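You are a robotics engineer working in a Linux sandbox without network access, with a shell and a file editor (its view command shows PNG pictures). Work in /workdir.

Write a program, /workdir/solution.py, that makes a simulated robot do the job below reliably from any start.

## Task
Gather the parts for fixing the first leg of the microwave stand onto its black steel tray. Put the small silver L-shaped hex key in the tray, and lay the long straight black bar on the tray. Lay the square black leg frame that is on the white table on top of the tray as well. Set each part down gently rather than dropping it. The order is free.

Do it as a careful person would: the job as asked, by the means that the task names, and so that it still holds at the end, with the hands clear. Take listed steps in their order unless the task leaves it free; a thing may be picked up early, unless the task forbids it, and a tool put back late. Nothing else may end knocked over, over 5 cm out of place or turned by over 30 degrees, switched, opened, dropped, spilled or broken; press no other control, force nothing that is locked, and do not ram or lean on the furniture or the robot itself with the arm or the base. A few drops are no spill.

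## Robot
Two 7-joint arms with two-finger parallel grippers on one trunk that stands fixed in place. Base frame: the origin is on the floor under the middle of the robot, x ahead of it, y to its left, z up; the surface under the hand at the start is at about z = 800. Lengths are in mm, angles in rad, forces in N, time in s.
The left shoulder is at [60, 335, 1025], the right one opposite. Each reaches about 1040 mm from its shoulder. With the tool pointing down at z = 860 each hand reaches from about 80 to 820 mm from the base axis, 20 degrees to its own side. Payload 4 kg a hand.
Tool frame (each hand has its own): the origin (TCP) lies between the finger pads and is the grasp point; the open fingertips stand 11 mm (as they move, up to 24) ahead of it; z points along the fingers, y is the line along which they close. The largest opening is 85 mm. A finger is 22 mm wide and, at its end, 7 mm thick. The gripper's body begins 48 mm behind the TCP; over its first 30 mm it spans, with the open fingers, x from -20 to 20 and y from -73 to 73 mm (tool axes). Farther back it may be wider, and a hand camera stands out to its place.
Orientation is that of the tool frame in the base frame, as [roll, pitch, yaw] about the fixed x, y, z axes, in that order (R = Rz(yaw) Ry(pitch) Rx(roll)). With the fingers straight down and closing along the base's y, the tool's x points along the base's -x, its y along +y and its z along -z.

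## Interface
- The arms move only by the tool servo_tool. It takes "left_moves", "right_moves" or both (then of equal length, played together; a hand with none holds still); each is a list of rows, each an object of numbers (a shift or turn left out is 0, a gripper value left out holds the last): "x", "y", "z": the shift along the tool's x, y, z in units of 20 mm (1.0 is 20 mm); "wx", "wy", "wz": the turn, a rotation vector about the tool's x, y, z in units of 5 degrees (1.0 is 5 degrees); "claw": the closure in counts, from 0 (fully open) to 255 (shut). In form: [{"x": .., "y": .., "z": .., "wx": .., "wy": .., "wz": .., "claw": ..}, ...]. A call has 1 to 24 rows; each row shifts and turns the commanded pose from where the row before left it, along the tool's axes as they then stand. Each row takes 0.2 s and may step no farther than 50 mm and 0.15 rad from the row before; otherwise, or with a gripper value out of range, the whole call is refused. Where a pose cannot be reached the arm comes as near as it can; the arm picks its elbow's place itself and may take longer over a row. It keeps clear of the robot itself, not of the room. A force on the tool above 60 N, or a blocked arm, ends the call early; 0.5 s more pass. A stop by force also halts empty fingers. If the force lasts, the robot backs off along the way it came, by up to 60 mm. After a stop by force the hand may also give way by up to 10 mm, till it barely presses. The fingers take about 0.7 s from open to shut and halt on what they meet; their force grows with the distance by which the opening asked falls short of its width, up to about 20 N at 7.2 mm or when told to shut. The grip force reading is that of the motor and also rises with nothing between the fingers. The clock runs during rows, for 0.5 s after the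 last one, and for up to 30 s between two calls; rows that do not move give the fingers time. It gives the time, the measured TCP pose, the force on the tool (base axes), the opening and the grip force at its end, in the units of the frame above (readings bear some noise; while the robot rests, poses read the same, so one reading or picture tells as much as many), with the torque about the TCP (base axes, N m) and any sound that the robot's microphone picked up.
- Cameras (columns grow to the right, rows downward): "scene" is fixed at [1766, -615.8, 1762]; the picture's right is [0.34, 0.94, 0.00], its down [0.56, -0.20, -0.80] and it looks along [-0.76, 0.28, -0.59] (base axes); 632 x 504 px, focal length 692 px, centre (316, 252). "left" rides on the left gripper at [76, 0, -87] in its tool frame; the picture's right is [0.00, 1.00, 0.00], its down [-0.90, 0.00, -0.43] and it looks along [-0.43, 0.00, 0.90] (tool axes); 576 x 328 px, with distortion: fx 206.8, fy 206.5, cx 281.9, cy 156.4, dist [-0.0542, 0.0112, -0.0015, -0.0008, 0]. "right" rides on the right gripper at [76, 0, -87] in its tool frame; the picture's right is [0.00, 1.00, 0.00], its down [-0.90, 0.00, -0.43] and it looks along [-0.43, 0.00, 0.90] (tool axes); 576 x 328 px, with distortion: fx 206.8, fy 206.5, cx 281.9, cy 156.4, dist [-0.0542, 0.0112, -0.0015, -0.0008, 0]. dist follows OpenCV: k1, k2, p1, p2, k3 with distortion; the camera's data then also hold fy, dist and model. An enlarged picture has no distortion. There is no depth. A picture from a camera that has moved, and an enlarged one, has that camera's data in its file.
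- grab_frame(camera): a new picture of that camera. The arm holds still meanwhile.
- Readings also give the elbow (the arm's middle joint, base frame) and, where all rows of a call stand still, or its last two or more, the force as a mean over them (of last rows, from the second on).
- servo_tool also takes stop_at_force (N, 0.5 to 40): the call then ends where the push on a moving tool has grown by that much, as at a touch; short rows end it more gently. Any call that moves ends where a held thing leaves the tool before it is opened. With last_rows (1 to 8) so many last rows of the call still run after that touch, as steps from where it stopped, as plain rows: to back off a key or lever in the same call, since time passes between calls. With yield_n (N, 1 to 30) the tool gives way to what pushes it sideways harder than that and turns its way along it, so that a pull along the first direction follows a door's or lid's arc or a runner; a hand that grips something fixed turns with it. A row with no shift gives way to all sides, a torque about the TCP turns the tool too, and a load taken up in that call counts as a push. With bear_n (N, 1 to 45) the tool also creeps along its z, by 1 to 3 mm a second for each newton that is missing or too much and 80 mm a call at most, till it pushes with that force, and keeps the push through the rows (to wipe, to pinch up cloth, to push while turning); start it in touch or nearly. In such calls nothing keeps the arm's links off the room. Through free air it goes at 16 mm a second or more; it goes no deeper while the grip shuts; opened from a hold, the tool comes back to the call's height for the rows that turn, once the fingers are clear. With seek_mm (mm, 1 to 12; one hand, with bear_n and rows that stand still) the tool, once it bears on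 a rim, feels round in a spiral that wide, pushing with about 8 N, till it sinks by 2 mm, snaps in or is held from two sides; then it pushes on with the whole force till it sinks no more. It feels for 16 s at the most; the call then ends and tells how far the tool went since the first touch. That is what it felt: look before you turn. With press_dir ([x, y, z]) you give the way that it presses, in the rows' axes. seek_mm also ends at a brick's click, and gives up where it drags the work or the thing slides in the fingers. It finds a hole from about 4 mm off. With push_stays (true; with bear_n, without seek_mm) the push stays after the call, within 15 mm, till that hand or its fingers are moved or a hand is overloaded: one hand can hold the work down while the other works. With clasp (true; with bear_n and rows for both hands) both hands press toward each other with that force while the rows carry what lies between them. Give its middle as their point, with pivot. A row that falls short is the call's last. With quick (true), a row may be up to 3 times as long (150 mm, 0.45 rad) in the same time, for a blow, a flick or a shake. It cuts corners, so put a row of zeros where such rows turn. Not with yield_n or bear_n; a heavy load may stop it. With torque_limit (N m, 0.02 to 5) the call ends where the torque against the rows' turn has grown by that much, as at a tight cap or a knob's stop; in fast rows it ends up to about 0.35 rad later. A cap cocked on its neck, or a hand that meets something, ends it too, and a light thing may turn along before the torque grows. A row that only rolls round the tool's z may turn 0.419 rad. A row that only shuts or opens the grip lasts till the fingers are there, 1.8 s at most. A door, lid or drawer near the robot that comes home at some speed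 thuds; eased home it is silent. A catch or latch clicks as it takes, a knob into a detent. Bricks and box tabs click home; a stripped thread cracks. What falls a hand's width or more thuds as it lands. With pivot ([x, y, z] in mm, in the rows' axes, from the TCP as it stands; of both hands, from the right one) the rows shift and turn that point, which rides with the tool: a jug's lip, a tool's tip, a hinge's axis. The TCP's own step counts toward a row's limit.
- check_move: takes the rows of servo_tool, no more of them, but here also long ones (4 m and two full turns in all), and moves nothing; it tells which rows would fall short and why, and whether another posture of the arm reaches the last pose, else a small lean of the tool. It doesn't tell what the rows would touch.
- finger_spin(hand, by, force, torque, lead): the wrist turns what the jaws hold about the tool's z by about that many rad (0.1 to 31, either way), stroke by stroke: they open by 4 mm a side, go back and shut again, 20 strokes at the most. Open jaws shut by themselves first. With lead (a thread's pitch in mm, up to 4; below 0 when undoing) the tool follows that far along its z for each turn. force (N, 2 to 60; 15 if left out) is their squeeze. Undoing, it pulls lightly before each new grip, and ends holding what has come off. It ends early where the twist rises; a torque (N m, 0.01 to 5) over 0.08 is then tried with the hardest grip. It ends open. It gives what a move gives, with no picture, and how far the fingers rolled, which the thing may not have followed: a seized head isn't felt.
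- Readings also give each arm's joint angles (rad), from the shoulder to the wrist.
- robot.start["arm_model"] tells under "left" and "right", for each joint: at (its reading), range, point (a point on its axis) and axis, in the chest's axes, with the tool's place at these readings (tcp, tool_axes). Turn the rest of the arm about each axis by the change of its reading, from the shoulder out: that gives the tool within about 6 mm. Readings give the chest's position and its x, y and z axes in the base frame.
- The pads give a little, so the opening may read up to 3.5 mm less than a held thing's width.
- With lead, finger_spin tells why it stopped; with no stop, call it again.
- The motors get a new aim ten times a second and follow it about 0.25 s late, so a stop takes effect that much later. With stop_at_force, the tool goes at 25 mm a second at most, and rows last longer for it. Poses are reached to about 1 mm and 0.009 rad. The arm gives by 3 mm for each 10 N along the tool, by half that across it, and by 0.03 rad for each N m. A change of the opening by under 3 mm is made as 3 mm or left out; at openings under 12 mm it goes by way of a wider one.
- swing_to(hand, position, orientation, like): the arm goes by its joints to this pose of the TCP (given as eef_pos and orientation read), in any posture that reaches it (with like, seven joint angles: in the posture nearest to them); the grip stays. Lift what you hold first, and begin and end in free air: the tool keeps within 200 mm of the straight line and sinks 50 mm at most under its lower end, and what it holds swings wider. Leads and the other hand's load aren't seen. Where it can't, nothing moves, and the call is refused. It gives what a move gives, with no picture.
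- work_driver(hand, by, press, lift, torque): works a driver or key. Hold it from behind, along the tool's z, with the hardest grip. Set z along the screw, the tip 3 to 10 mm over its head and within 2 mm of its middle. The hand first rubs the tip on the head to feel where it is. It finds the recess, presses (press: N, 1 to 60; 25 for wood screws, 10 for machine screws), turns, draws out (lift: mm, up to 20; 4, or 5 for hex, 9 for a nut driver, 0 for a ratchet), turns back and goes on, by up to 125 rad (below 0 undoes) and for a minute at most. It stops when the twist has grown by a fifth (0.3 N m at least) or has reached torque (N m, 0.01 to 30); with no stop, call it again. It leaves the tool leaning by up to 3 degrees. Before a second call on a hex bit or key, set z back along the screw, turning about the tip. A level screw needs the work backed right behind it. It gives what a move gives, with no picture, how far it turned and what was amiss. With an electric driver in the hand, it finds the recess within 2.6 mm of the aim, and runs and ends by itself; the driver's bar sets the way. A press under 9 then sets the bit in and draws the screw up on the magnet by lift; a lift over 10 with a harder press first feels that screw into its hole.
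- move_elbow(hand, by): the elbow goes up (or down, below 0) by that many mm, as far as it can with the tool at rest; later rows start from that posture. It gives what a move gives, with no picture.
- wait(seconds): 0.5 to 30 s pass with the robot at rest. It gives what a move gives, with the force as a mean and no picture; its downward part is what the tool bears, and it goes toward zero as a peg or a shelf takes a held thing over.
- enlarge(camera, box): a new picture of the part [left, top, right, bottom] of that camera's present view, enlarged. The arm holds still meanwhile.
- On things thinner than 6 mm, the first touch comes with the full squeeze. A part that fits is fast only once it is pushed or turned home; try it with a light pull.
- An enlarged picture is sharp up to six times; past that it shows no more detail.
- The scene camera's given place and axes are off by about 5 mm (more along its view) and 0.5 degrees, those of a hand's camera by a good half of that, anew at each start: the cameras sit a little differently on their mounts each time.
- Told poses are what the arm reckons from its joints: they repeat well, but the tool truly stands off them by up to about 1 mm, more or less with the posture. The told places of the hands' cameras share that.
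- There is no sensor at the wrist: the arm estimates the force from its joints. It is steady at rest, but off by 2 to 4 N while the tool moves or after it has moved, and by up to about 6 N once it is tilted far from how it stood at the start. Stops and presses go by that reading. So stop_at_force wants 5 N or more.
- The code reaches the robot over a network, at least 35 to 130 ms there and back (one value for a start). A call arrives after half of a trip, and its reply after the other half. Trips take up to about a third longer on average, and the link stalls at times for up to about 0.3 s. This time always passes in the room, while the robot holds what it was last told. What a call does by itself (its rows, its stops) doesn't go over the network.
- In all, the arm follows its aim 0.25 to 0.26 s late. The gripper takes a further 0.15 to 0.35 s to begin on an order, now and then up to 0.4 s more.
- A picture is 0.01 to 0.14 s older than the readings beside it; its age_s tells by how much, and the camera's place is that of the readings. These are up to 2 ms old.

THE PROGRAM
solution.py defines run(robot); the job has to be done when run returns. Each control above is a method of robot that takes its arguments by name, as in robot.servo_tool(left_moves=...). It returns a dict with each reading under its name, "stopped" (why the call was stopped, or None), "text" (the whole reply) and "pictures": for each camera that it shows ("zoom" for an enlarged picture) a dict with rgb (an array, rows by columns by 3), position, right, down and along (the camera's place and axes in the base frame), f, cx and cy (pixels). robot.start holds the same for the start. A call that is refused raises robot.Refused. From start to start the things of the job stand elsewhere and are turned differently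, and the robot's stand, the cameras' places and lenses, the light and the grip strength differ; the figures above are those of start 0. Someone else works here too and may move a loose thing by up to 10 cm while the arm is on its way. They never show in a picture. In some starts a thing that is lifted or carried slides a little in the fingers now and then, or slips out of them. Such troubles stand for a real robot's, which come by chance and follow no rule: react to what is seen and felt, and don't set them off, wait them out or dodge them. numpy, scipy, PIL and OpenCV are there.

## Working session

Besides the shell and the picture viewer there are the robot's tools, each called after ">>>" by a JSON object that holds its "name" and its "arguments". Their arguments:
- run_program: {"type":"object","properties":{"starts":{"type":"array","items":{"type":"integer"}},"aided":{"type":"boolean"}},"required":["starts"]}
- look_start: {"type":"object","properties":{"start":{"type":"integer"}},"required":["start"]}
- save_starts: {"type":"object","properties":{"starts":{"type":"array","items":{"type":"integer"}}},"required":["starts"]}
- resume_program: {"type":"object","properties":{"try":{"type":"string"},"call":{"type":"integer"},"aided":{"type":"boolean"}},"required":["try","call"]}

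Start 0 reads:
t: 0.0
left_eef_pos: [431.2, 159.6, 1057.7]
left_orientation: [3.142, 0.0, 3.141]
left_force: [0.0, 0.0, 0.0]
left_ft_torque: [0.0, 0.0, 0.0]
left_finger_gap: 85.2
left_grasp_force: 0.2
left_joint angles: [0.038, 0.286, -0.522, 1.525, 0.145, 1.37, 2.569]
left_elbow: [176.0, 331.9, 1428.9]
right_eef_pos: [436.0, -145.3, 1059.9]
right_orientation: [-3.141, 0.0, -3.14]
right_force: [0.0, 0.0, 0.0]
right_ft_torque: [0.0, 0.0, 0.0]
right_finger_gap: 85.2
right_grasp_force: 0.0
right_joint angles: [-0.058, 0.347, -0.724, 1.484, 0.23, 1.4, 2.466]
right_elbow: [199.0, -345.0, 1422.3]
chest position: [0.0, 0.0, 1024.8]
chest axes: [[1.0, 0.0004, 0.0], [-0.0004, 1.0, 0.0], [0.0, 0.0, 1.0]]
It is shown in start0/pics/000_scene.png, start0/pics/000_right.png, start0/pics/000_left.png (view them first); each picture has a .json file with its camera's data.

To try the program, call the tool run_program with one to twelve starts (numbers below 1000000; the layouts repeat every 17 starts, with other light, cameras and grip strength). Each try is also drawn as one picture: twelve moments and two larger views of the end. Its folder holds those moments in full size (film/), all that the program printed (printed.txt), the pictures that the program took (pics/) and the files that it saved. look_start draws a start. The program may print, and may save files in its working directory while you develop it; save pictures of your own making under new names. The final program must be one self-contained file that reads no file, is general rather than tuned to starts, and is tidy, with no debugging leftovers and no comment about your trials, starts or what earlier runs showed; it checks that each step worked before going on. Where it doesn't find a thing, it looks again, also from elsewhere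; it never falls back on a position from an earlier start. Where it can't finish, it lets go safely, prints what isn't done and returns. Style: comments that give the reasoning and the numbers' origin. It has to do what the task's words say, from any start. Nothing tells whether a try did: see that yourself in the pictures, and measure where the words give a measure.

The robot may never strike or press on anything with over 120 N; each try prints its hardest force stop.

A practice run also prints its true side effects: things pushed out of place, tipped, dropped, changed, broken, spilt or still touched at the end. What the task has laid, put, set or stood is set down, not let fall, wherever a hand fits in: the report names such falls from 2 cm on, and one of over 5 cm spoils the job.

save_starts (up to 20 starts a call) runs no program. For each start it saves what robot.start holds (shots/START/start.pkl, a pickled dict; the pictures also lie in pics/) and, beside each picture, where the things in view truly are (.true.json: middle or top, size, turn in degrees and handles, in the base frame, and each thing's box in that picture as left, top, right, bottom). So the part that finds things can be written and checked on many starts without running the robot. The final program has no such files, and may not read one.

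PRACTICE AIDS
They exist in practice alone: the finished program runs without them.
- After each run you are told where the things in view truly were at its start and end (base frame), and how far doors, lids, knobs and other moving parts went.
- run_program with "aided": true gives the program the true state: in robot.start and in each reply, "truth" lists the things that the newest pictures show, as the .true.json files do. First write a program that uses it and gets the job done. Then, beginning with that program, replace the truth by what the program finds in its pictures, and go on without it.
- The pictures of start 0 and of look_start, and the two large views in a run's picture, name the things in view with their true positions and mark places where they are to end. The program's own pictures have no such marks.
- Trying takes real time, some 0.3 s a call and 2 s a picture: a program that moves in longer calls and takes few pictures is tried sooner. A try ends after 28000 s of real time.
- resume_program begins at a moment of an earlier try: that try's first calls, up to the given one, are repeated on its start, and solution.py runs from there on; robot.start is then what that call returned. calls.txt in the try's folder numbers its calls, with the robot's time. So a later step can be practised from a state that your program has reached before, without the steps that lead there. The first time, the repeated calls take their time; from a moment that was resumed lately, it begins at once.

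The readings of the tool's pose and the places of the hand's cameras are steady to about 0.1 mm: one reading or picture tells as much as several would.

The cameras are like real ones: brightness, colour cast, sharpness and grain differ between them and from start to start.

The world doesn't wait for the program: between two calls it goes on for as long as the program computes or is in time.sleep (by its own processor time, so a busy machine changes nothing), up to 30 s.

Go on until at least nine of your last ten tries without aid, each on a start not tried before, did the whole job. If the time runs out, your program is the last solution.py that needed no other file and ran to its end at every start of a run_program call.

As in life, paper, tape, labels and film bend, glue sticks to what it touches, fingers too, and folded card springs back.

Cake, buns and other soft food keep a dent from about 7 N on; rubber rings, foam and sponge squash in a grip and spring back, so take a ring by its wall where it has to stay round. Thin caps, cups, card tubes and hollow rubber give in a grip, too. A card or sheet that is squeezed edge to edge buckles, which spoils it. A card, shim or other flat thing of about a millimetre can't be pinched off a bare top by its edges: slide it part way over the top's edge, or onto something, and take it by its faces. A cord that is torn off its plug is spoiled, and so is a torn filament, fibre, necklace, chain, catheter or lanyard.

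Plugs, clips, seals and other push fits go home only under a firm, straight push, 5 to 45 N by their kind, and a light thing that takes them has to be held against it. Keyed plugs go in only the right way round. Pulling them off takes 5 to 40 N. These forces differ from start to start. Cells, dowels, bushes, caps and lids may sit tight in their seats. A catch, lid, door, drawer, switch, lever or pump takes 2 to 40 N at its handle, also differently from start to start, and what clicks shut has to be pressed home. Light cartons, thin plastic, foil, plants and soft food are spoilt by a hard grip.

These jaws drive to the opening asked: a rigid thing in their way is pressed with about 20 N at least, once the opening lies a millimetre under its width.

```bash
cd /workdir; ls -laR . | head -50; cat start0/pics/*.json; nproc; free -g; python3 -V
```

```text
.:
total 16
drwxr-xr-x  4 agent agent 4096 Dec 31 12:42 .
drwxr-xr-x 22 root  root  4096 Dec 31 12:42 ..
drwxr-xr-x  2 agent agent 4096 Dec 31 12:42 pics
drwxr-xr-x  3 agent agent 4096 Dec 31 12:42 start0

./pics:
total 8
drwxr-xr-x 2 agent agent 4096 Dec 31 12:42 .
drwxr-xr-x 4 agent agent 4096 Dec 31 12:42 ..

./start0:
total 12
drwxr-xr-x 3 agent agent 4096 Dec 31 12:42 .
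drwxr-xr-x 4 agent agent 4096 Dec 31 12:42 ..
drwxr-xr-x 2 agent agent 4096 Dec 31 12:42 pics

./start0/pics:
total 944
drwxr-xr-x 2 agent agent   4096 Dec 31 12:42 .
drwxr-xr-x 3 agent agent   4096 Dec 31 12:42 ..
-rw-r--r-- 1 agent agent    275 Jan  1  1970 000_left.json
-rw-r--r-- 1 agent agent 268095 Jan  1  1970 000_left.png
-rw-r--r-- 1 agent agent    275 Jan  1  1970 000_right.json
-rw-r--r-- 1 agent agent 230238 Jan  1  1970 000_right.png
-rw-r--r-- 1 agent agent    197 Jan  1  1970 000_scene.json
-rw-r--r-- 1 agent agent 440384 Jan  1  1970 000_scene.png
{"position": [356.0, 158.0, 1144.3], "right": [0.0009, 1.0, -0.0004], "down": [0.9026, -0.0007, 0.4305], "along": [0.4305, -0.0007, -0.9026], "f": 206.8, "cx": 281.9, "cy": 156.4, "fy": 206.5, "dist": [-0.0542, 0.0112, -0.0015, -0.0008, 0], "model": "radial", "age_s": 0.033}{"position": [359.3, -144.6, 1146.2], "right": [-0.0003, 1.0, -0.0005], "down": [0.9026, 0.0005, 0.4305], "along": [0.4305, -0.0004, -0.9026], "f": 206.8, "cx": 281.9, "cy": 156.4, "fy": 206.5, "dist": [-0.0542, 0.0112, -0.0015, -0.0008, 0], "model": "radial", "age_s": 0.03}{"position": [1766.0, -615.8, 1762.0], "right": [0.3425, 0.9395, 0.0], "down": [0.5587, -0.2037, -0.8039], "along": [-0.7553, 0.2754, -0.5947], "f": 692.4, "cx": 316.0, "cy": 252.0, "age_s": 0.093}2
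               total        used        free      shared  buff/cache   available
Mem:               3           0           3           0           0           3
Swap:              0           0           0
Python 3.13.15
```

View /workdir/start0/pics/000_scene.png

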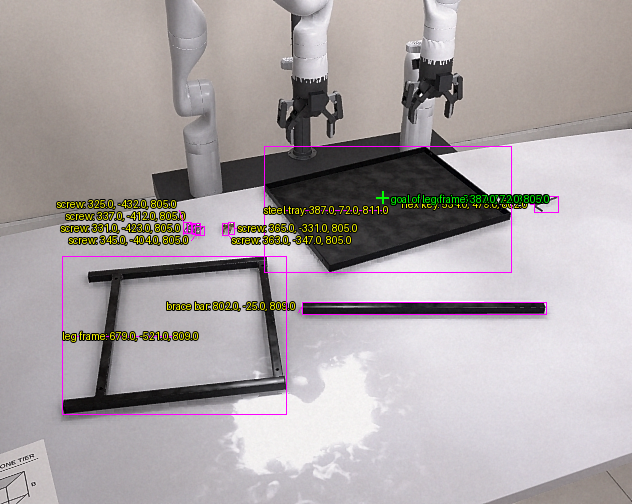

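View /workdir/start0/pics/000_left.png

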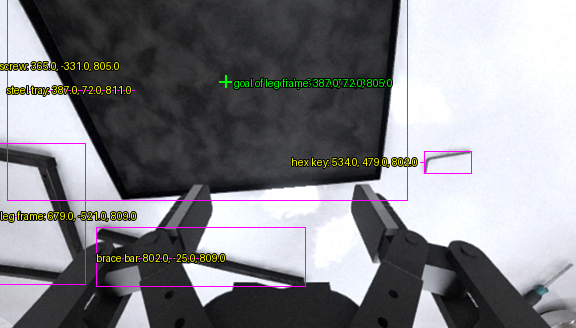

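View /workdir/start0/pics/000_right.png

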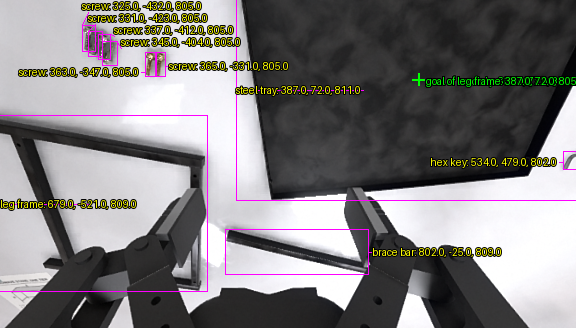

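>>> {"name": "save_starts", "arguments": {"starts": [0,1,2,3,4,5,6,7,8,9,10,11,12,13,14,15,16]}}

```text
shots/0: start.pkl, pics/000_scene.true.json, pics/000_right.true.json, pics/000_left.true.json
shots/1: start.pkl, pics/000_scene.true.json, pics/000_right.true.json, pics/000_left.true.json
shots/2: start.pkl, pics/000_scene.true.json, pics/000_right.true.json, pics/000_left.true.json
shots/3: start.pkl, pics/000_scene.true.json, pics/000_right.true.json, pics/000_left.true.json
shots/4: start.pkl, pics/000_scene.true.json, pics/000_right.true.json, pics/000_left.true.json
shots/5: start.pkl, pics/000_scene.true.json, pics/000_right.true.json, pics/000_left.true.json
shots/6: start.pkl, pics/000_scene.true.json, pics/000_right.true.json, pics/000_left.true.json
shots/7: start.pkl, pics/000_scene.true.json, pics/000_right.true.json, pics/000_left.true.json
shots/8: start.pkl, pics/000_scene.true.json, pics/000_right.true.json, pics/000_left.true.json
shots/9: start.pkl, pics/000_scene.true.json, pics/000_right.true.json, pics/000_left.true.json
shots/10: start.pkl, pics/000_scene.true.json, pics/000_right.true.json, pics/000_left.true.json
shots/11: start.pkl, pics/000_scene.true.json, pics/000_right.true.json, pics/000_left.true.json
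shots/12: start.pkl, pics/000_scene.true.json, pics/000_right.true.json, pics/000_left.true.json
shots/13: start.pkl, pics/000_scene.true.json, pics/000_right.true.json, pics/000_left.true.json
shots/14: start.pkl, pics/000_scene.true.json, pics/000_right.true.json, pics/000_left.true.json
shots/15: start.pkl, pics/000_scene.true.json, pics/000_right.true.json, pics/000_left.true.json
shots/16: start.pkl, pics/000_scene.true.json, pics/000_right.true.json, pics/000_left.true.json
```

```bash
cd /workdir; ls -la shots/0 shots/0/pics; cat shots/0/pics/000_scene.true.json; python3 -c "
import pickle
d=pickle.load(open('shots/0/start.pkl','rb'))
for k,v in d.items():
    if k=='pictures':
        for c,p in v.items():
            print(c,{a:(b.shape if a=='rgb' else b) for a,b in p.items()})
    else: print(k,repr(v))
"
```

```text
shots/0:
total 2060
drwxr-xr-x  3 agent agent    4096 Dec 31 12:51 .
drwxr-xr-x 19 agent agent    4096 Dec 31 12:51 ..
drwxr-xr-x  2 agent agent    4096 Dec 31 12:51 pics
-rw-r--r--  1 agent agent 2093998 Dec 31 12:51 start.pkl

shots/0/pics:
total 960
drwxr-xr-x 2 agent agent   4096 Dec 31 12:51 .
drwxr-xr-x 3 agent agent   4096 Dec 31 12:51 ..
-rw-r--r-- 1 agent agent    275 Jan  1  1970 000_left.json
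-rw-r--r-- 1 agent agent 274011 Jan  1  1970 000_left.png
-rw-r--r-- 1 agent agent   1547 Jan  1  1970 000_left.true.json
-rw-r--r-- 1 agent agent    275 Jan  1  1970 000_right.json
-rw-r--r-- 1 agent agent 218174 Jan  1  1970 000_right.png
-rw-r--r-- 1 agent agent   1682 Jan  1  1970 000_right.true.json
-rw-r--r-- 1 agent agent    197 Jan  1  1970 000_scene.json
-rw-r--r-- 1 agent agent 451895 Jan  1  1970 000_scene.png
-rw-r--r-- 1 agent agent   1697 Jan  1  1970 000_scene.true.json
{"time_s": 0.0, "things": [{"name": "hex key", "centre": [534.0, 479.0, 802.0], "size": [85.0, 33.0, 5.0], "yaw": -80.0, "tilt": 0, "foot_top_z": [800.0, 805.0], "box": [534, 196, 558, 212]}, {"name": "steel tray", "centre": [387.0, 72.0, 811.0], "size": [510.0, 400.0, 22.0], "yaw": 95.0, "tilt": 0, "foot_top_z": [800.0, 822.0], "box": [264, 146, 511, 272]}, {"name": "brace bar", "centre": [802.0, -25.0, 809.0], "size": [510.0, 19.0, 19.0], "yaw": 70.0, "tilt": 0, "foot_top_z": [800.0, 819.0], "box": [302, 302, 546, 314]}, {"name": "leg frame", "centre": [679.0, -521.0, 809.0], "size": [400.0, 400.0, 19.0], "yaw": -11.0, "tilt": 0, "foot_top_z": [800.0, 819.0], "box": [62, 256, 286, 414]}, {"name": "screw", "centre": [365.0, -331.0, 805.0], "size": [14.0, 14.0, 36.0], "yaw": -116.0, "tilt": 82, "foot_top_z": [794.0, 816.0], "box": [228, 222, 234, 234]}, {"name": "screw", "centre": [363.0, -347.0, 805.0], "size": [14.0, 14.0, 36.0], "yaw": -116.0, "tilt": 82, "foot_top_z": [794.0, 816.0], "box": [222, 223, 228, 235]}, {"name": "screw", "centre": [345.0, -404.0, 805.0], "size": [14.0, 14.0, 36.0], "yaw": 56.0, "tilt": 82, "foot_top_z": [794.0, 816.0], "box": [195, 226, 204, 235]}, {"name": "screw", "centre": [337.0, -412.0, 805.0], "size": [14.0, 14.0, 36.0], "yaw": -121.0, "tilt": 82, "foot_top_z":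 [794.0, 816.0], "box": [192, 223, 200, 234]}, {"name": "screw", "centre": [331.0, -423.0, 805.0], "size": [14.0, 14.0, 36.0], "yaw": 59.0, "tilt": 82, "foot_top_z": [794.0, 816.0], "box": [187, 224, 195, 233]}, {"name": "screw", "centre": [325.0, -432.0, 805.0], "size": [14.0, 14.0, 36.0], "yaw": -123.0, "tilt": 82, "foot_top_z": [794.0, 816.0], "box": [183, 222, 191, 233]}]}stopped None
text 't: 0.0\nleft_eef_pos: [431.2, 159.6, 1057.7]\nleft_orientation: [3.142, 0.0, 3.141]\nleft_force: [0.0, 0.0, 0.0]\nleft_ft_torque: [0.0, 0.0, 0.0]\nleft_finger_gap: 85.2\nleft_grasp_force: 0.2\nleft_joint angles: [0.038, 0.286, -0.522, 1.525, 0.145, 1.37, 2.569]\nleft_elbow: [176.0, 331.9, 1428.9]\nright_eef_pos: [436.0, -145.3, 1059.9]\nright_orientation: [-3.141, 0.0, -3.14]\nright_force: [0.0, 0.0, 0.0]\nright_ft_torque: [0.0, 0.0, 0.0]\nright_finger_gap: 85.2\nright_grasp_force: 0.0\nright_joint angles: [-0.058, 0.347, -0.724, 1.484, 0.23, 1.4, 2.466]\nright_elbow: [199.0, -345.0, 1422.3]\nchest position: [0.0, 0.0, 1024.8]\nchest axes: [[1.0, 0.0004, 0.0], [-0.0004, 1.0, 0.0], [0.0, 0.0, 1.0]]'
t 0.0
left_eef_pos [431.2, 159.6, 1057.7]
left_orientation [3.142, 0.0, 3.141]
left_force [0.0, 0.0, 0.0]
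left_ft_torque [0.0, 0.0, 0.0]
left_finger_gap 85.2
left_grasp_force 0.2
left_joint angles [0.038, 0.286, -0.522, 1.525, 0.145, 1.37, 2.569]
left_elbow [176.0, 331.9, 1428.9]
right_eef_pos [436.0, -145.3, 1059.9]
right_orientation [-3.141, 0.0, -3.14]
right_force [0.0, 0.0, 0.0]
right_ft_torque [0.0, 0.0, 0.0]
right_finger_gap 85.2
right_grasp_force 0.0
right_joint angles [-0.058, 0.347, -0.724, 1.484, 0.23, 1.4, 2.466]
right_elbow [199.0, -345.0, 1422.3]
chest position [0.0, 0.0, 1024.8]
chest axes [[1.0, 0.0004, 0.0], [-0.0004, 1.0, 0.0], [0.0, 0.0, 1.0]]
scene {'position': array([1766. , -615.8, 1762. ]), 'right': array([0.3425, 0.9395, 0.    ]), 'down': array([ 0.5587, -0.2037, -0.8039]), 'along': array([-0.7553,  0.2754, -0.5947]), 'f': 692.4, 'cx': 316.0, 'cy': 252.0, 'age_s': 0.093, 'rgb': (504, 632, 3)}
right {'position': array([ 359.3, -144.6, 1146.2]), 'right': array([-3.e-04,  1.e+00, -5.e-04]), 'down': array([9.026e-01, 5.000e-04, 4.305e-01]), 'along': array([ 4.305e-01, -4.000e-04, -9.026e-01]), 'f': 206.8, 'cx': 281.9, 'cy': 156.4, 'fy': 206.5, 'dist': array([-0.0542,  0.0112, -0.0015, -0.0008,  0.    ]), 'model': 'radial', 'age_s': 0.03, 'rgb': (328, 576, 3)}
left {'position': array([ 356. ,  158. , 1144.3]), 'right': array([ 9.e-04,  1.e+00, -4.e-04]), 'down': array([ 9.026e-01, -7.000e-04,  4.305e-01]), 'along': array([ 4.305e-01, -7.000e-04, -9.026e-01]), 'f': 206.8, 'cx': 281.9, 'cy': 156.4, 'fy': 206.5, 'dist': array([-0.0542,  0.0112, -0.0015, -0.0008,  0.    ]), 'model': 'radial', 'age_s': 0.033, 'rgb': (328, 576, 3)}
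arm_model {'left': {'at': [0.03822, 0.28623, -0.52255, 1.52507, 0.14434, 1.36921, 2.56912], 'range': [[-3.05433, 3.05433], [-2.19911, 2.19911], [-3.05433, 3.05433], [0.03491, 2.53073], [-3.05433, 3.05433], [-2.04204, 2.04204], [-3.05433, 3.05433]], 'point': [[60.0, 330.0, -128.4], [60.2, 335.4, 0.0], [119.8, 339.5, 201.8], [175.9, 331.8, 404.5], [344.3, 215.8, 363.6], [431.5, 159.5, 342.4], [431.3, 159.4, 174.9]], 'axis': [[0.0, 0.0, -1.0], [0.0382, 0.9993, 0.0], [0.2822, -0.0108, 0.9593], [0.5116, 0.8476, -0.1409], [0.8236, -0.5304, -0.2006], [0.5414, 0.8407, 0.0], [-0.0004, 0.0002, -1.0]], 'slides': [False, False, False, False, False, False, False], 'tcp': [431.3, 159.4, 32.9], 'tool_axes': [[-1.0, -0.0004, 0.0004], [-0.0004, 1.0, 0.0002], [-0.0004, 0.0002, -1.0]]}, 'right': {'at': [-0.0569, 0.34767, -0.72484, 1.48266, 0.23108, 1.39923, 2.46545], 'range': [[-3.05433, 3.05433], [-2.19911, 2.19911], [-3.05433, 3.05433], [0.03491, 2.53073], [-3.05433, 3.05433], [-2.04204, 2.04204], [-3.05433, 3.05433]], 'point': [[60.0, -330.0, -128.4], [59.7, -335.4, 0.0], [130.9, -345.8, 197.8], [198.7, -344.9, 397.0], [355.0, -211.1, 362.8], [436.2, -145.5, 344.6], [436.0, -145.4, 177.2]], 'axis': [[0.0, 0.0, 1.0], [0.0568, 0.9984, 0.0], [-0.3401, 0.0194, -0.9402], [-0.5798, 0.7828, 0.2259], [-0.7674, -0.6178, 0.1713], [-0.627, 0.779, 0.0002], [0.0006, 0.0001, 1.0]], 'slides': [False, False, False, False, False, False, False], 'tcp': [435.9, -145.5, 35.1], 'tool_axes': [[-1.0, -0.0015, 0.0006], [-0.0015, 1.0, -0.0001], [-0.0006, -0.0001, -1.0]]}}
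```

```bash
cd /workdir; python3 -c "
import json,pickle
from PIL import Image
for s in range(17):
    t=json.load(open(f'shots/{s}/pics/000_scene.true.json'))
    d=pickle.load(open(f'shots/{s}/start.pkl','rb'))
    print(s,d['left_eef_pos'],d['right_eef_pos'],d['chest position'],d['pictures']['scene']['position'],d['pictures']['scene']['f'],d['pictures']['left']['f'],d['pictures']['left']['rgb'].shape,d['pictures']['scene']['rgb'].shape)
    for x in t['things']:
        if x['name']!='screw': print('   ',x['name'],x['centre'],x['size'],x['yaw'],x['tilt'],x['foot_top_z'])
    print('    screws',[x['centre'][:2] for x in t['things'] if x['name']=='screw'])
for k in range(3):
    W=Image.new('RGB',(632*3,504*2))
    for i in range(6):
        s=k*6+i
        if s<17: W.paste(Image.open(f'shots/{s}/pics/000_scene.png'),(632*(i%3),504*(i//3)))
    W.save(f'pics/m{k}.png')
"
```

```text
0 [431.2, 159.6, 1057.7] [436.0, -145.3, 1059.9] [0.0, 0.0, 1024.8] [1766.  -615.8 1762. ] 692.4 206.8 (328, 576, 3) (504, 632, 3)
    hex key [534.0, 479.0, 802.0] [85.0, 33.0, 5.0] -80.0 0 [800.0, 805.0]
    steel tray [387.0, 72.0, 811.0] [510.0, 400.0, 22.0] 95.0 0 [800.0, 822.0]
    brace bar [802.0, -25.0, 809.0] [510.0, 19.0, 19.0] 70.0 0 [800.0, 819.0]
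    leg frame [679.0, -521.0, 809.0] [400.0, 400.0, 19.0] -11.0 0 [800.0, 819.0]
    screws [[365.0, -331.0], [363.0, -347.0], [345.0, -404.0], [337.0, -412.0], [331.0, -423.0], [325.0, -432.0]]
1 [408.5, 210.7, 1093.4] [503.8, -204.9, 1043.7] [-0.0, 0.1, 1024.9] [1384.3 -452.7 1758.1] 500.7 206.8 (328, 576, 3) (504, 632, 3)
    hex key [603.0, 490.0, 802.0] [85.0, 33.0, 5.0] 64.0 0 [800.0, 805.0]
    steel tray [411.0, 65.0, 811.0] [510.0, 400.0, 22.0] -169.0 0 [800.0, 822.0]
    brace bar [892.0, 1.0, 809.0] [510.0, 19.0, 19.0] 125.0 0 [800.0, 819.0]
    leg frame [703.0, -543.0, 809.0] [400.0, 400.0, 19.0] 93.0 0 [800.0, 819.0]
    screws [[365.0, -331.0], [363.0, -347.0], [345.0, -404.0], [337.0, -413.0], [331.0, -423.0], [325.0, -433.0]]
2 [245.5, 627.6, 1089.8] [449.8, -96.0, 1042.3] [0.1, 0.1, 1024.9] [1576.2 -152.2 1572.8] 436.1 206.8 (328, 576, 3) (504, 632, 3)
    hex key [336.0, 591.0, 802.0] [85.0, 33.0, 5.0] -80.0 0 [800.0, 805.0]
    steel tray [392.0, 131.0, 811.0] [510.0, 400.0, 22.0] -172.0 0 [800.0, 822.0]
    brace bar [819.0, 293.0, 809.0] [510.0, 19.0, 19.0] 70.0 0 [800.0, 819.0]
    leg frame [664.0, -421.0, 809.0] [400.0, 400.0, 19.0] 24.0 0 [800.0, 819.0]
    screws [[365.0, -281.0], [363.0, -297.0], [345.0, -354.0], [337.0, -363.0], [331.0, -373.0], [325.0, -383.0]]
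3 [525.6, 342.6, 1003.8] [439.3, -134.2, 1083.0] [0.1, 0.1, 1024.8] [1264.2 -278.1 1888.5] 467.2 206.8 (328, 576, 3) (504, 632, 3)
    hex key [389.0, 574.0, 802.0] [85.0, 33.0, 5.0] 56.0 0 [800.0, 805.0]
    steel tray [421.0, 290.0, 811.0] [510.0, 400.0, 22.0] -180.0 0 [800.0, 822.0]
    brace bar [934.0, 73.0, 809.0] [510.0, 19.0, 19.0] 129.0 0 [800.0, 819.0]
    leg frame [606.0, -450.0, 809.0] [400.0, 400.0, 19.0] -180.0 0 [800.0, 819.0]
    screws [[365.0, -281.0], [363.0, -297.0], [345.0, -354.0], [337.0, -363.0], [331.0, -373.0], [325.0, -383.0]]
4 [463.5, 284.3, 1075.2] [443.3, -119.7, 1075.2] [-0.1, -0.1, 1024.8] [1092.7  440.1 1972.6] 453.5 206.8 (328, 576, 3) (504, 632, 3)
    hex key [259.0, 454.0, 802.0] [85.0, 33.0, 5.0] -53.0 0 [800.0, 805.0]
    steel tray [394.0, 115.0, 811.0] [510.0, 400.0, 22.0] 90.0 0 [800.0, 822.0]
    brace bar [768.0, 296.0, 809.0] [510.0, 19.0, 19.0] 69.0 0 [800.0, 819.0]
    leg frame [799.0, -439.0, 809.0] [400.0, 400.0, 19.0] 159.0 0 [800.0, 819.0]
    screws [[315.0, -281.0], [313.0, -297.0], [295.0, -354.0], [287.0, -363.0], [281.0, -373.0], [275.0, -383.0]]
5 [308.5, 574.6, 1093.8] [512.0, -181.1, 1035.0] [-0.0, 0.0, 1024.8] [ 830.8  870.5 1708.3] 487.6 206.8 (328, 576, 3) (504, 632, 3)
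    hex key [706.0, 379.0, 802.0] [85.0, 33.0, 5.0] 160.0 0 [800.0, 805.0]
    steel tray [494.0, 65.0, 811.0] [510.0, 400.0, 22.0] 90.0 0 [800.0, 822.0]
    brace bar [943.0, 24.0, 809.0] [510.0, 19.0, 19.0] -140.0 0 [800.0, 819.0]
    leg frame [880.0, -428.0, 809.0] [400.0, 400.0, 19.0] -91.0 0 [800.0, 819.0]
    screws [[415.0, -331.0], [413.0, -347.0], [395.0, -404.0], [387.0, -413.0], [381.0, -423.0], [375.0, -433.0]]
6 [470.5, 270.8, 1053.5] [451.5, -87.8, 1072.9] [-0.0, 0.1, 1024.9] [1502.1 -383.5 1667.8] 476.4 206.8 (328, 576, 3) (504, 632, 3)
    hex key [497.0, 534.0, 802.0] [85.0, 33.0, 5.0] 26.0 0 [800.0, 805.0]
    steel tray [374.0, 104.0, 811.0] [510.0, 400.0, 22.0] 3.0 0 [800.0, 822.0]
    brace bar [712.0, 116.0, 809.0] [510.0, 19.0, 19.0] -87.0 0 [800.0, 819.0]
    leg frame [717.0, -491.0, 809.0] [400.0, 400.0, 19.0] 15.0 0 [800.0, 819.0]
    screws [[315.0, -331.0], [313.0, -347.0], [295.0, -404.0]]
7 [486.5, 242.2, 1001.2] [414.9, -198.8, 1078.2] [0.1, 0.2, 1024.7] [1256.4  292.2 1845.6] 427.7 206.8 (328, 576, 3) (504, 632, 3)
    hex key [551.0, 520.0, 802.0] [85.0, 33.0, 5.0] -28.0 0 [800.0, 805.0]
    steel tray [425.0, 52.0, 811.0] [510.0, 400.0, 22.0] -96.0 0 [800.0, 822.0]
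    brace bar [711.0, 191.0, 809.0] [510.0, 19.0, 19.0] -96.0 0 [800.0, 819.0]
    leg frame [635.0, -667.0, 809.0] [400.0, 400.0, 19.0] -89.0 0 [800.0, 819.0]
    screws [[365.0, -331.0], [363.0, -347.0], [345.0, -404.0], [337.0, -413.0], [331.0, -423.0], [325.0, -433.0]]
8 [518.2, 165.0, 1034.2] [489.1, -235.1, 1061.1] [-0.0, -0.0, 1024.8] [1456.7   48.8 1605.6] 444.3 206.8 (328, 576, 3) (504, 632, 3)
    hex key [400.0, 405.0, 802.0] [85.0, 33.0, 5.0] 125.0 0 [800.0, 805.0]
    steel tray [360.0, -3.0, 811.0] [510.0, 400.0, 22.0] -12.0 0 [800.0, 822.0]
    brace bar [861.0, 13.0, 809.0] [510.0, 19.0, 19.0] -56.0 0 [800.0, 819.0]
    leg frame [608.0, -533.0, 809.0] [400.0, 400.0, 19.0] 4.0 0 [800.0, 819.0]
    screws [[315.0, -381.0], [313.0, -397.0]]
9 [427.5, 169.3, 1081.1] [508.6, -190.2, 1049.6] [-0.1, -0.0, 1024.8] [1658.1  330.3 1928.6] 665.1 206.8 (328, 576, 3) (504, 632, 3)
    hex key [387.0, 384.0, 802.0] [85.0, 33.0, 5.0] -21.0 0 [800.0, 805.0]
    steel tray [494.0, 65.0, 811.0] [510.0, 400.0, 22.0] 90.0 0 [800.0, 822.0]
    brace bar [947.0, 128.0, 809.0] [510.0, 19.0, 19.0] 131.0 0 [800.0, 819.0]
    leg frame [690.0, -426.0, 809.0] [400.0, 400.0, 19.0] 90.0 0 [800.0, 819.0]
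    screws [[415.0, -331.0], [413.0, -347.0], [395.0, -404.0], [387.0, -413.0], [381.0, -423.0], [375.0, -433.0]]
10 [494.1, 226.5, 1013.6] [507.6, -195.0, 1032.2] [0.0, -0.1, 1024.9] [1144.2 -878.4 1664.4] 404.0 206.8 (328, 576, 3) (504, 632, 3)
    hex key [406.0, 450.0, 802.0] [85.0, 33.0, 5.0] 120.0 0 [800.0, 805.0]
    steel tray [394.0, 15.0, 811.0] [510.0, 400.0, 22.0] 90.0 0 [800.0, 822.0]
    brace bar [699.0, 209.0, 809.0] [510.0, 19.0, 19.0] -99.0 0 [800.0, 819.0]
    leg frame [658.0, -596.0, 809.0] [400.0, 400.0, 19.0] -179.0 0 [800.0, 819.0]
    screws []
11 [511.8, 183.2, 1033.9] [417.2, -193.5, 1072.1] [-0.1, -0.1, 1024.8] [1141.1  291.6 1879.8] 450.9 206.8 (328, 576, 3) (504, 632, 3)
    hex key [684.0, 411.0, 802.0] [85.0, 33.0, 5.0] -116.0 0 [800.0, 805.0]
    steel tray [430.0, -66.0, 811.0] [510.0, 400.0, 22.0] -92.0 0 [800.0, 822.0]
    brace bar [783.0, -74.0, 809.0] [510.0, 19.0, 19.0] -95.0 0 [800.0, 819.0]
    leg frame [688.0, -576.0, 809.0] [400.0, 400.0, 19.0] 172.0 0 [800.0, 819.0]
    screws [[365.0, -381.0], [363.0, -397.0], [345.0, -454.0], [337.0, -462.0], [331.0, -473.0], [325.0, -482.0]]
12 [439.8, 133.0, 1061.7] [492.0, -231.3, 1063.6] [-0.1, 0.1, 1024.8] [1368.  -230.8 1887.7] 491.3 206.8 (328, 576, 3) (504, 632, 3)
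    hex key [474.0, 347.0, 802.0] [85.0, 33.0, 5.0] 6.0 0 [800.0, 805.0]
    steel tray [444.0, 15.0, 811.0] [510.0, 400.0, 22.0] 90.0 0 [800.0, 822.0]
    brace bar [931.0, 127.0, 809.0] [510.0, 19.0, 19.0] -159.0 0 [800.0, 819.0]
    leg frame [695.0, -517.0, 809.0] [400.0, 400.0, 19.0] -75.0 0 [800.0, 819.0]
    screws [[365.0, -381.0], [363.0, -397.0], [345.0, -454.0], [337.0, -462.0], [331.0, -473.0], [325.0, -482.0]]
13 [278.7, 598.3, 1087.6] [507.0, -194.7, 1002.2] [-0.2, 0.1, 1024.8] [1248.5  228.7 1885.3] 426.9 206.8 (328, 576, 3) (504, 632, 3)
    hex key [606.0, 464.0, 802.0] [85.0, 33.0, 5.0] 119.0 0 [800.0, 805.0]
    steel tray [394.0, 115.0, 811.0] [510.0, 400.0, 22.0] 90.0 0 [800.0, 822.0]
    brace bar [736.0, 119.0, 809.0] [510.0, 19.0, 19.0] 73.0 0 [800.0, 819.0]
    leg frame [734.0, -416.0, 809.0] [400.0, 400.0, 19.0] 2.0 0 [800.0, 819.0]
    screws []
14 [434.2, 151.0, 1059.9] [415.6, -197.8, 1102.1] [0.2, 0.1, 1024.9] [2081.1 -810.6 1891.5] 692.4 206.8 (328, 576, 3) (504, 632, 3)
    hex key [293.0, 348.0, 802.0] [85.0, 33.0, 5.0] -93.0 0 [800.0, 805.0]
    steel tray [444.0, -35.0, 811.0] [510.0, 400.0, 22.0] 90.0 0 [800.0, 822.0]
    brace bar [801.0, 173.0, 809.0] [510.0, 19.0, 19.0] -84.0 0 [800.0, 819.0]
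    leg frame [710.0, -532.0, 809.0] [400.0, 400.0, 19.0] 9.0 0 [800.0, 819.0]
    screws [[365.0, -431.0], [363.0, -447.0], [345.0, -504.0], [337.0, -513.0], [331.0, -523.0]]
15 [434.5, 150.9, 1048.4] [416.9, -194.3, 1086.9] [0.0, 0.0, 1024.8] [1528.9 -316.9 1706.3] 460.0 206.8 (328, 576, 3) (504, 632, 3)
    hex key [534.0, 463.0, 802.0] [85.0, 33.0, 5.0] 67.0 0 [800.0, 805.0]
    steel tray [394.0, 15.0, 811.0] [510.0, 400.0, 22.0] 90.0 0 [800.0, 822.0]
    brace bar [911.0, 6.0, 809.0] [510.0, 19.0, 19.0] 139.0 0 [800.0, 819.0]
    leg frame [703.0, -543.0, 809.0] [400.0, 400.0, 19.0] -165.0 0 [800.0, 819.0]
    screws [[315.0, -381.0], [313.0, -397.0], [295.0, -454.0], [287.0, -462.0], [281.0, -473.0], [275.0, -482.0]]
16 [469.5, 273.0, 1085.9] [446.7, -109.4, 1077.4] [0.1, -0.0, 1024.8] [ 1509.9 -1010.   1827.5] 583.1 206.8 (328, 576, 3) (504, 632, 3)
    hex key [632.0, 406.0, 802.0] [85.0, 33.0, 5.0] -87.0 0 [800.0, 805.0]
    steel tray [467.0, 81.0, 811.0] [510.0, 400.0, 22.0] 87.0 0 [800.0, 822.0]
    brace bar [913.0, 231.0, 809.0] [510.0, 19.0, 19.0] -54.0 0 [800.0, 819.0]
    leg frame [839.0, -503.0, 809.0] [400.0, 400.0, 19.0] 90.0 0 [800.0, 819.0]
    screws [[415.0, -331.0], [413.0, -347.0], [395.0, -404.0], [387.0, -413.0], [381.0, -423.0], [375.0, -433.0]]
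```

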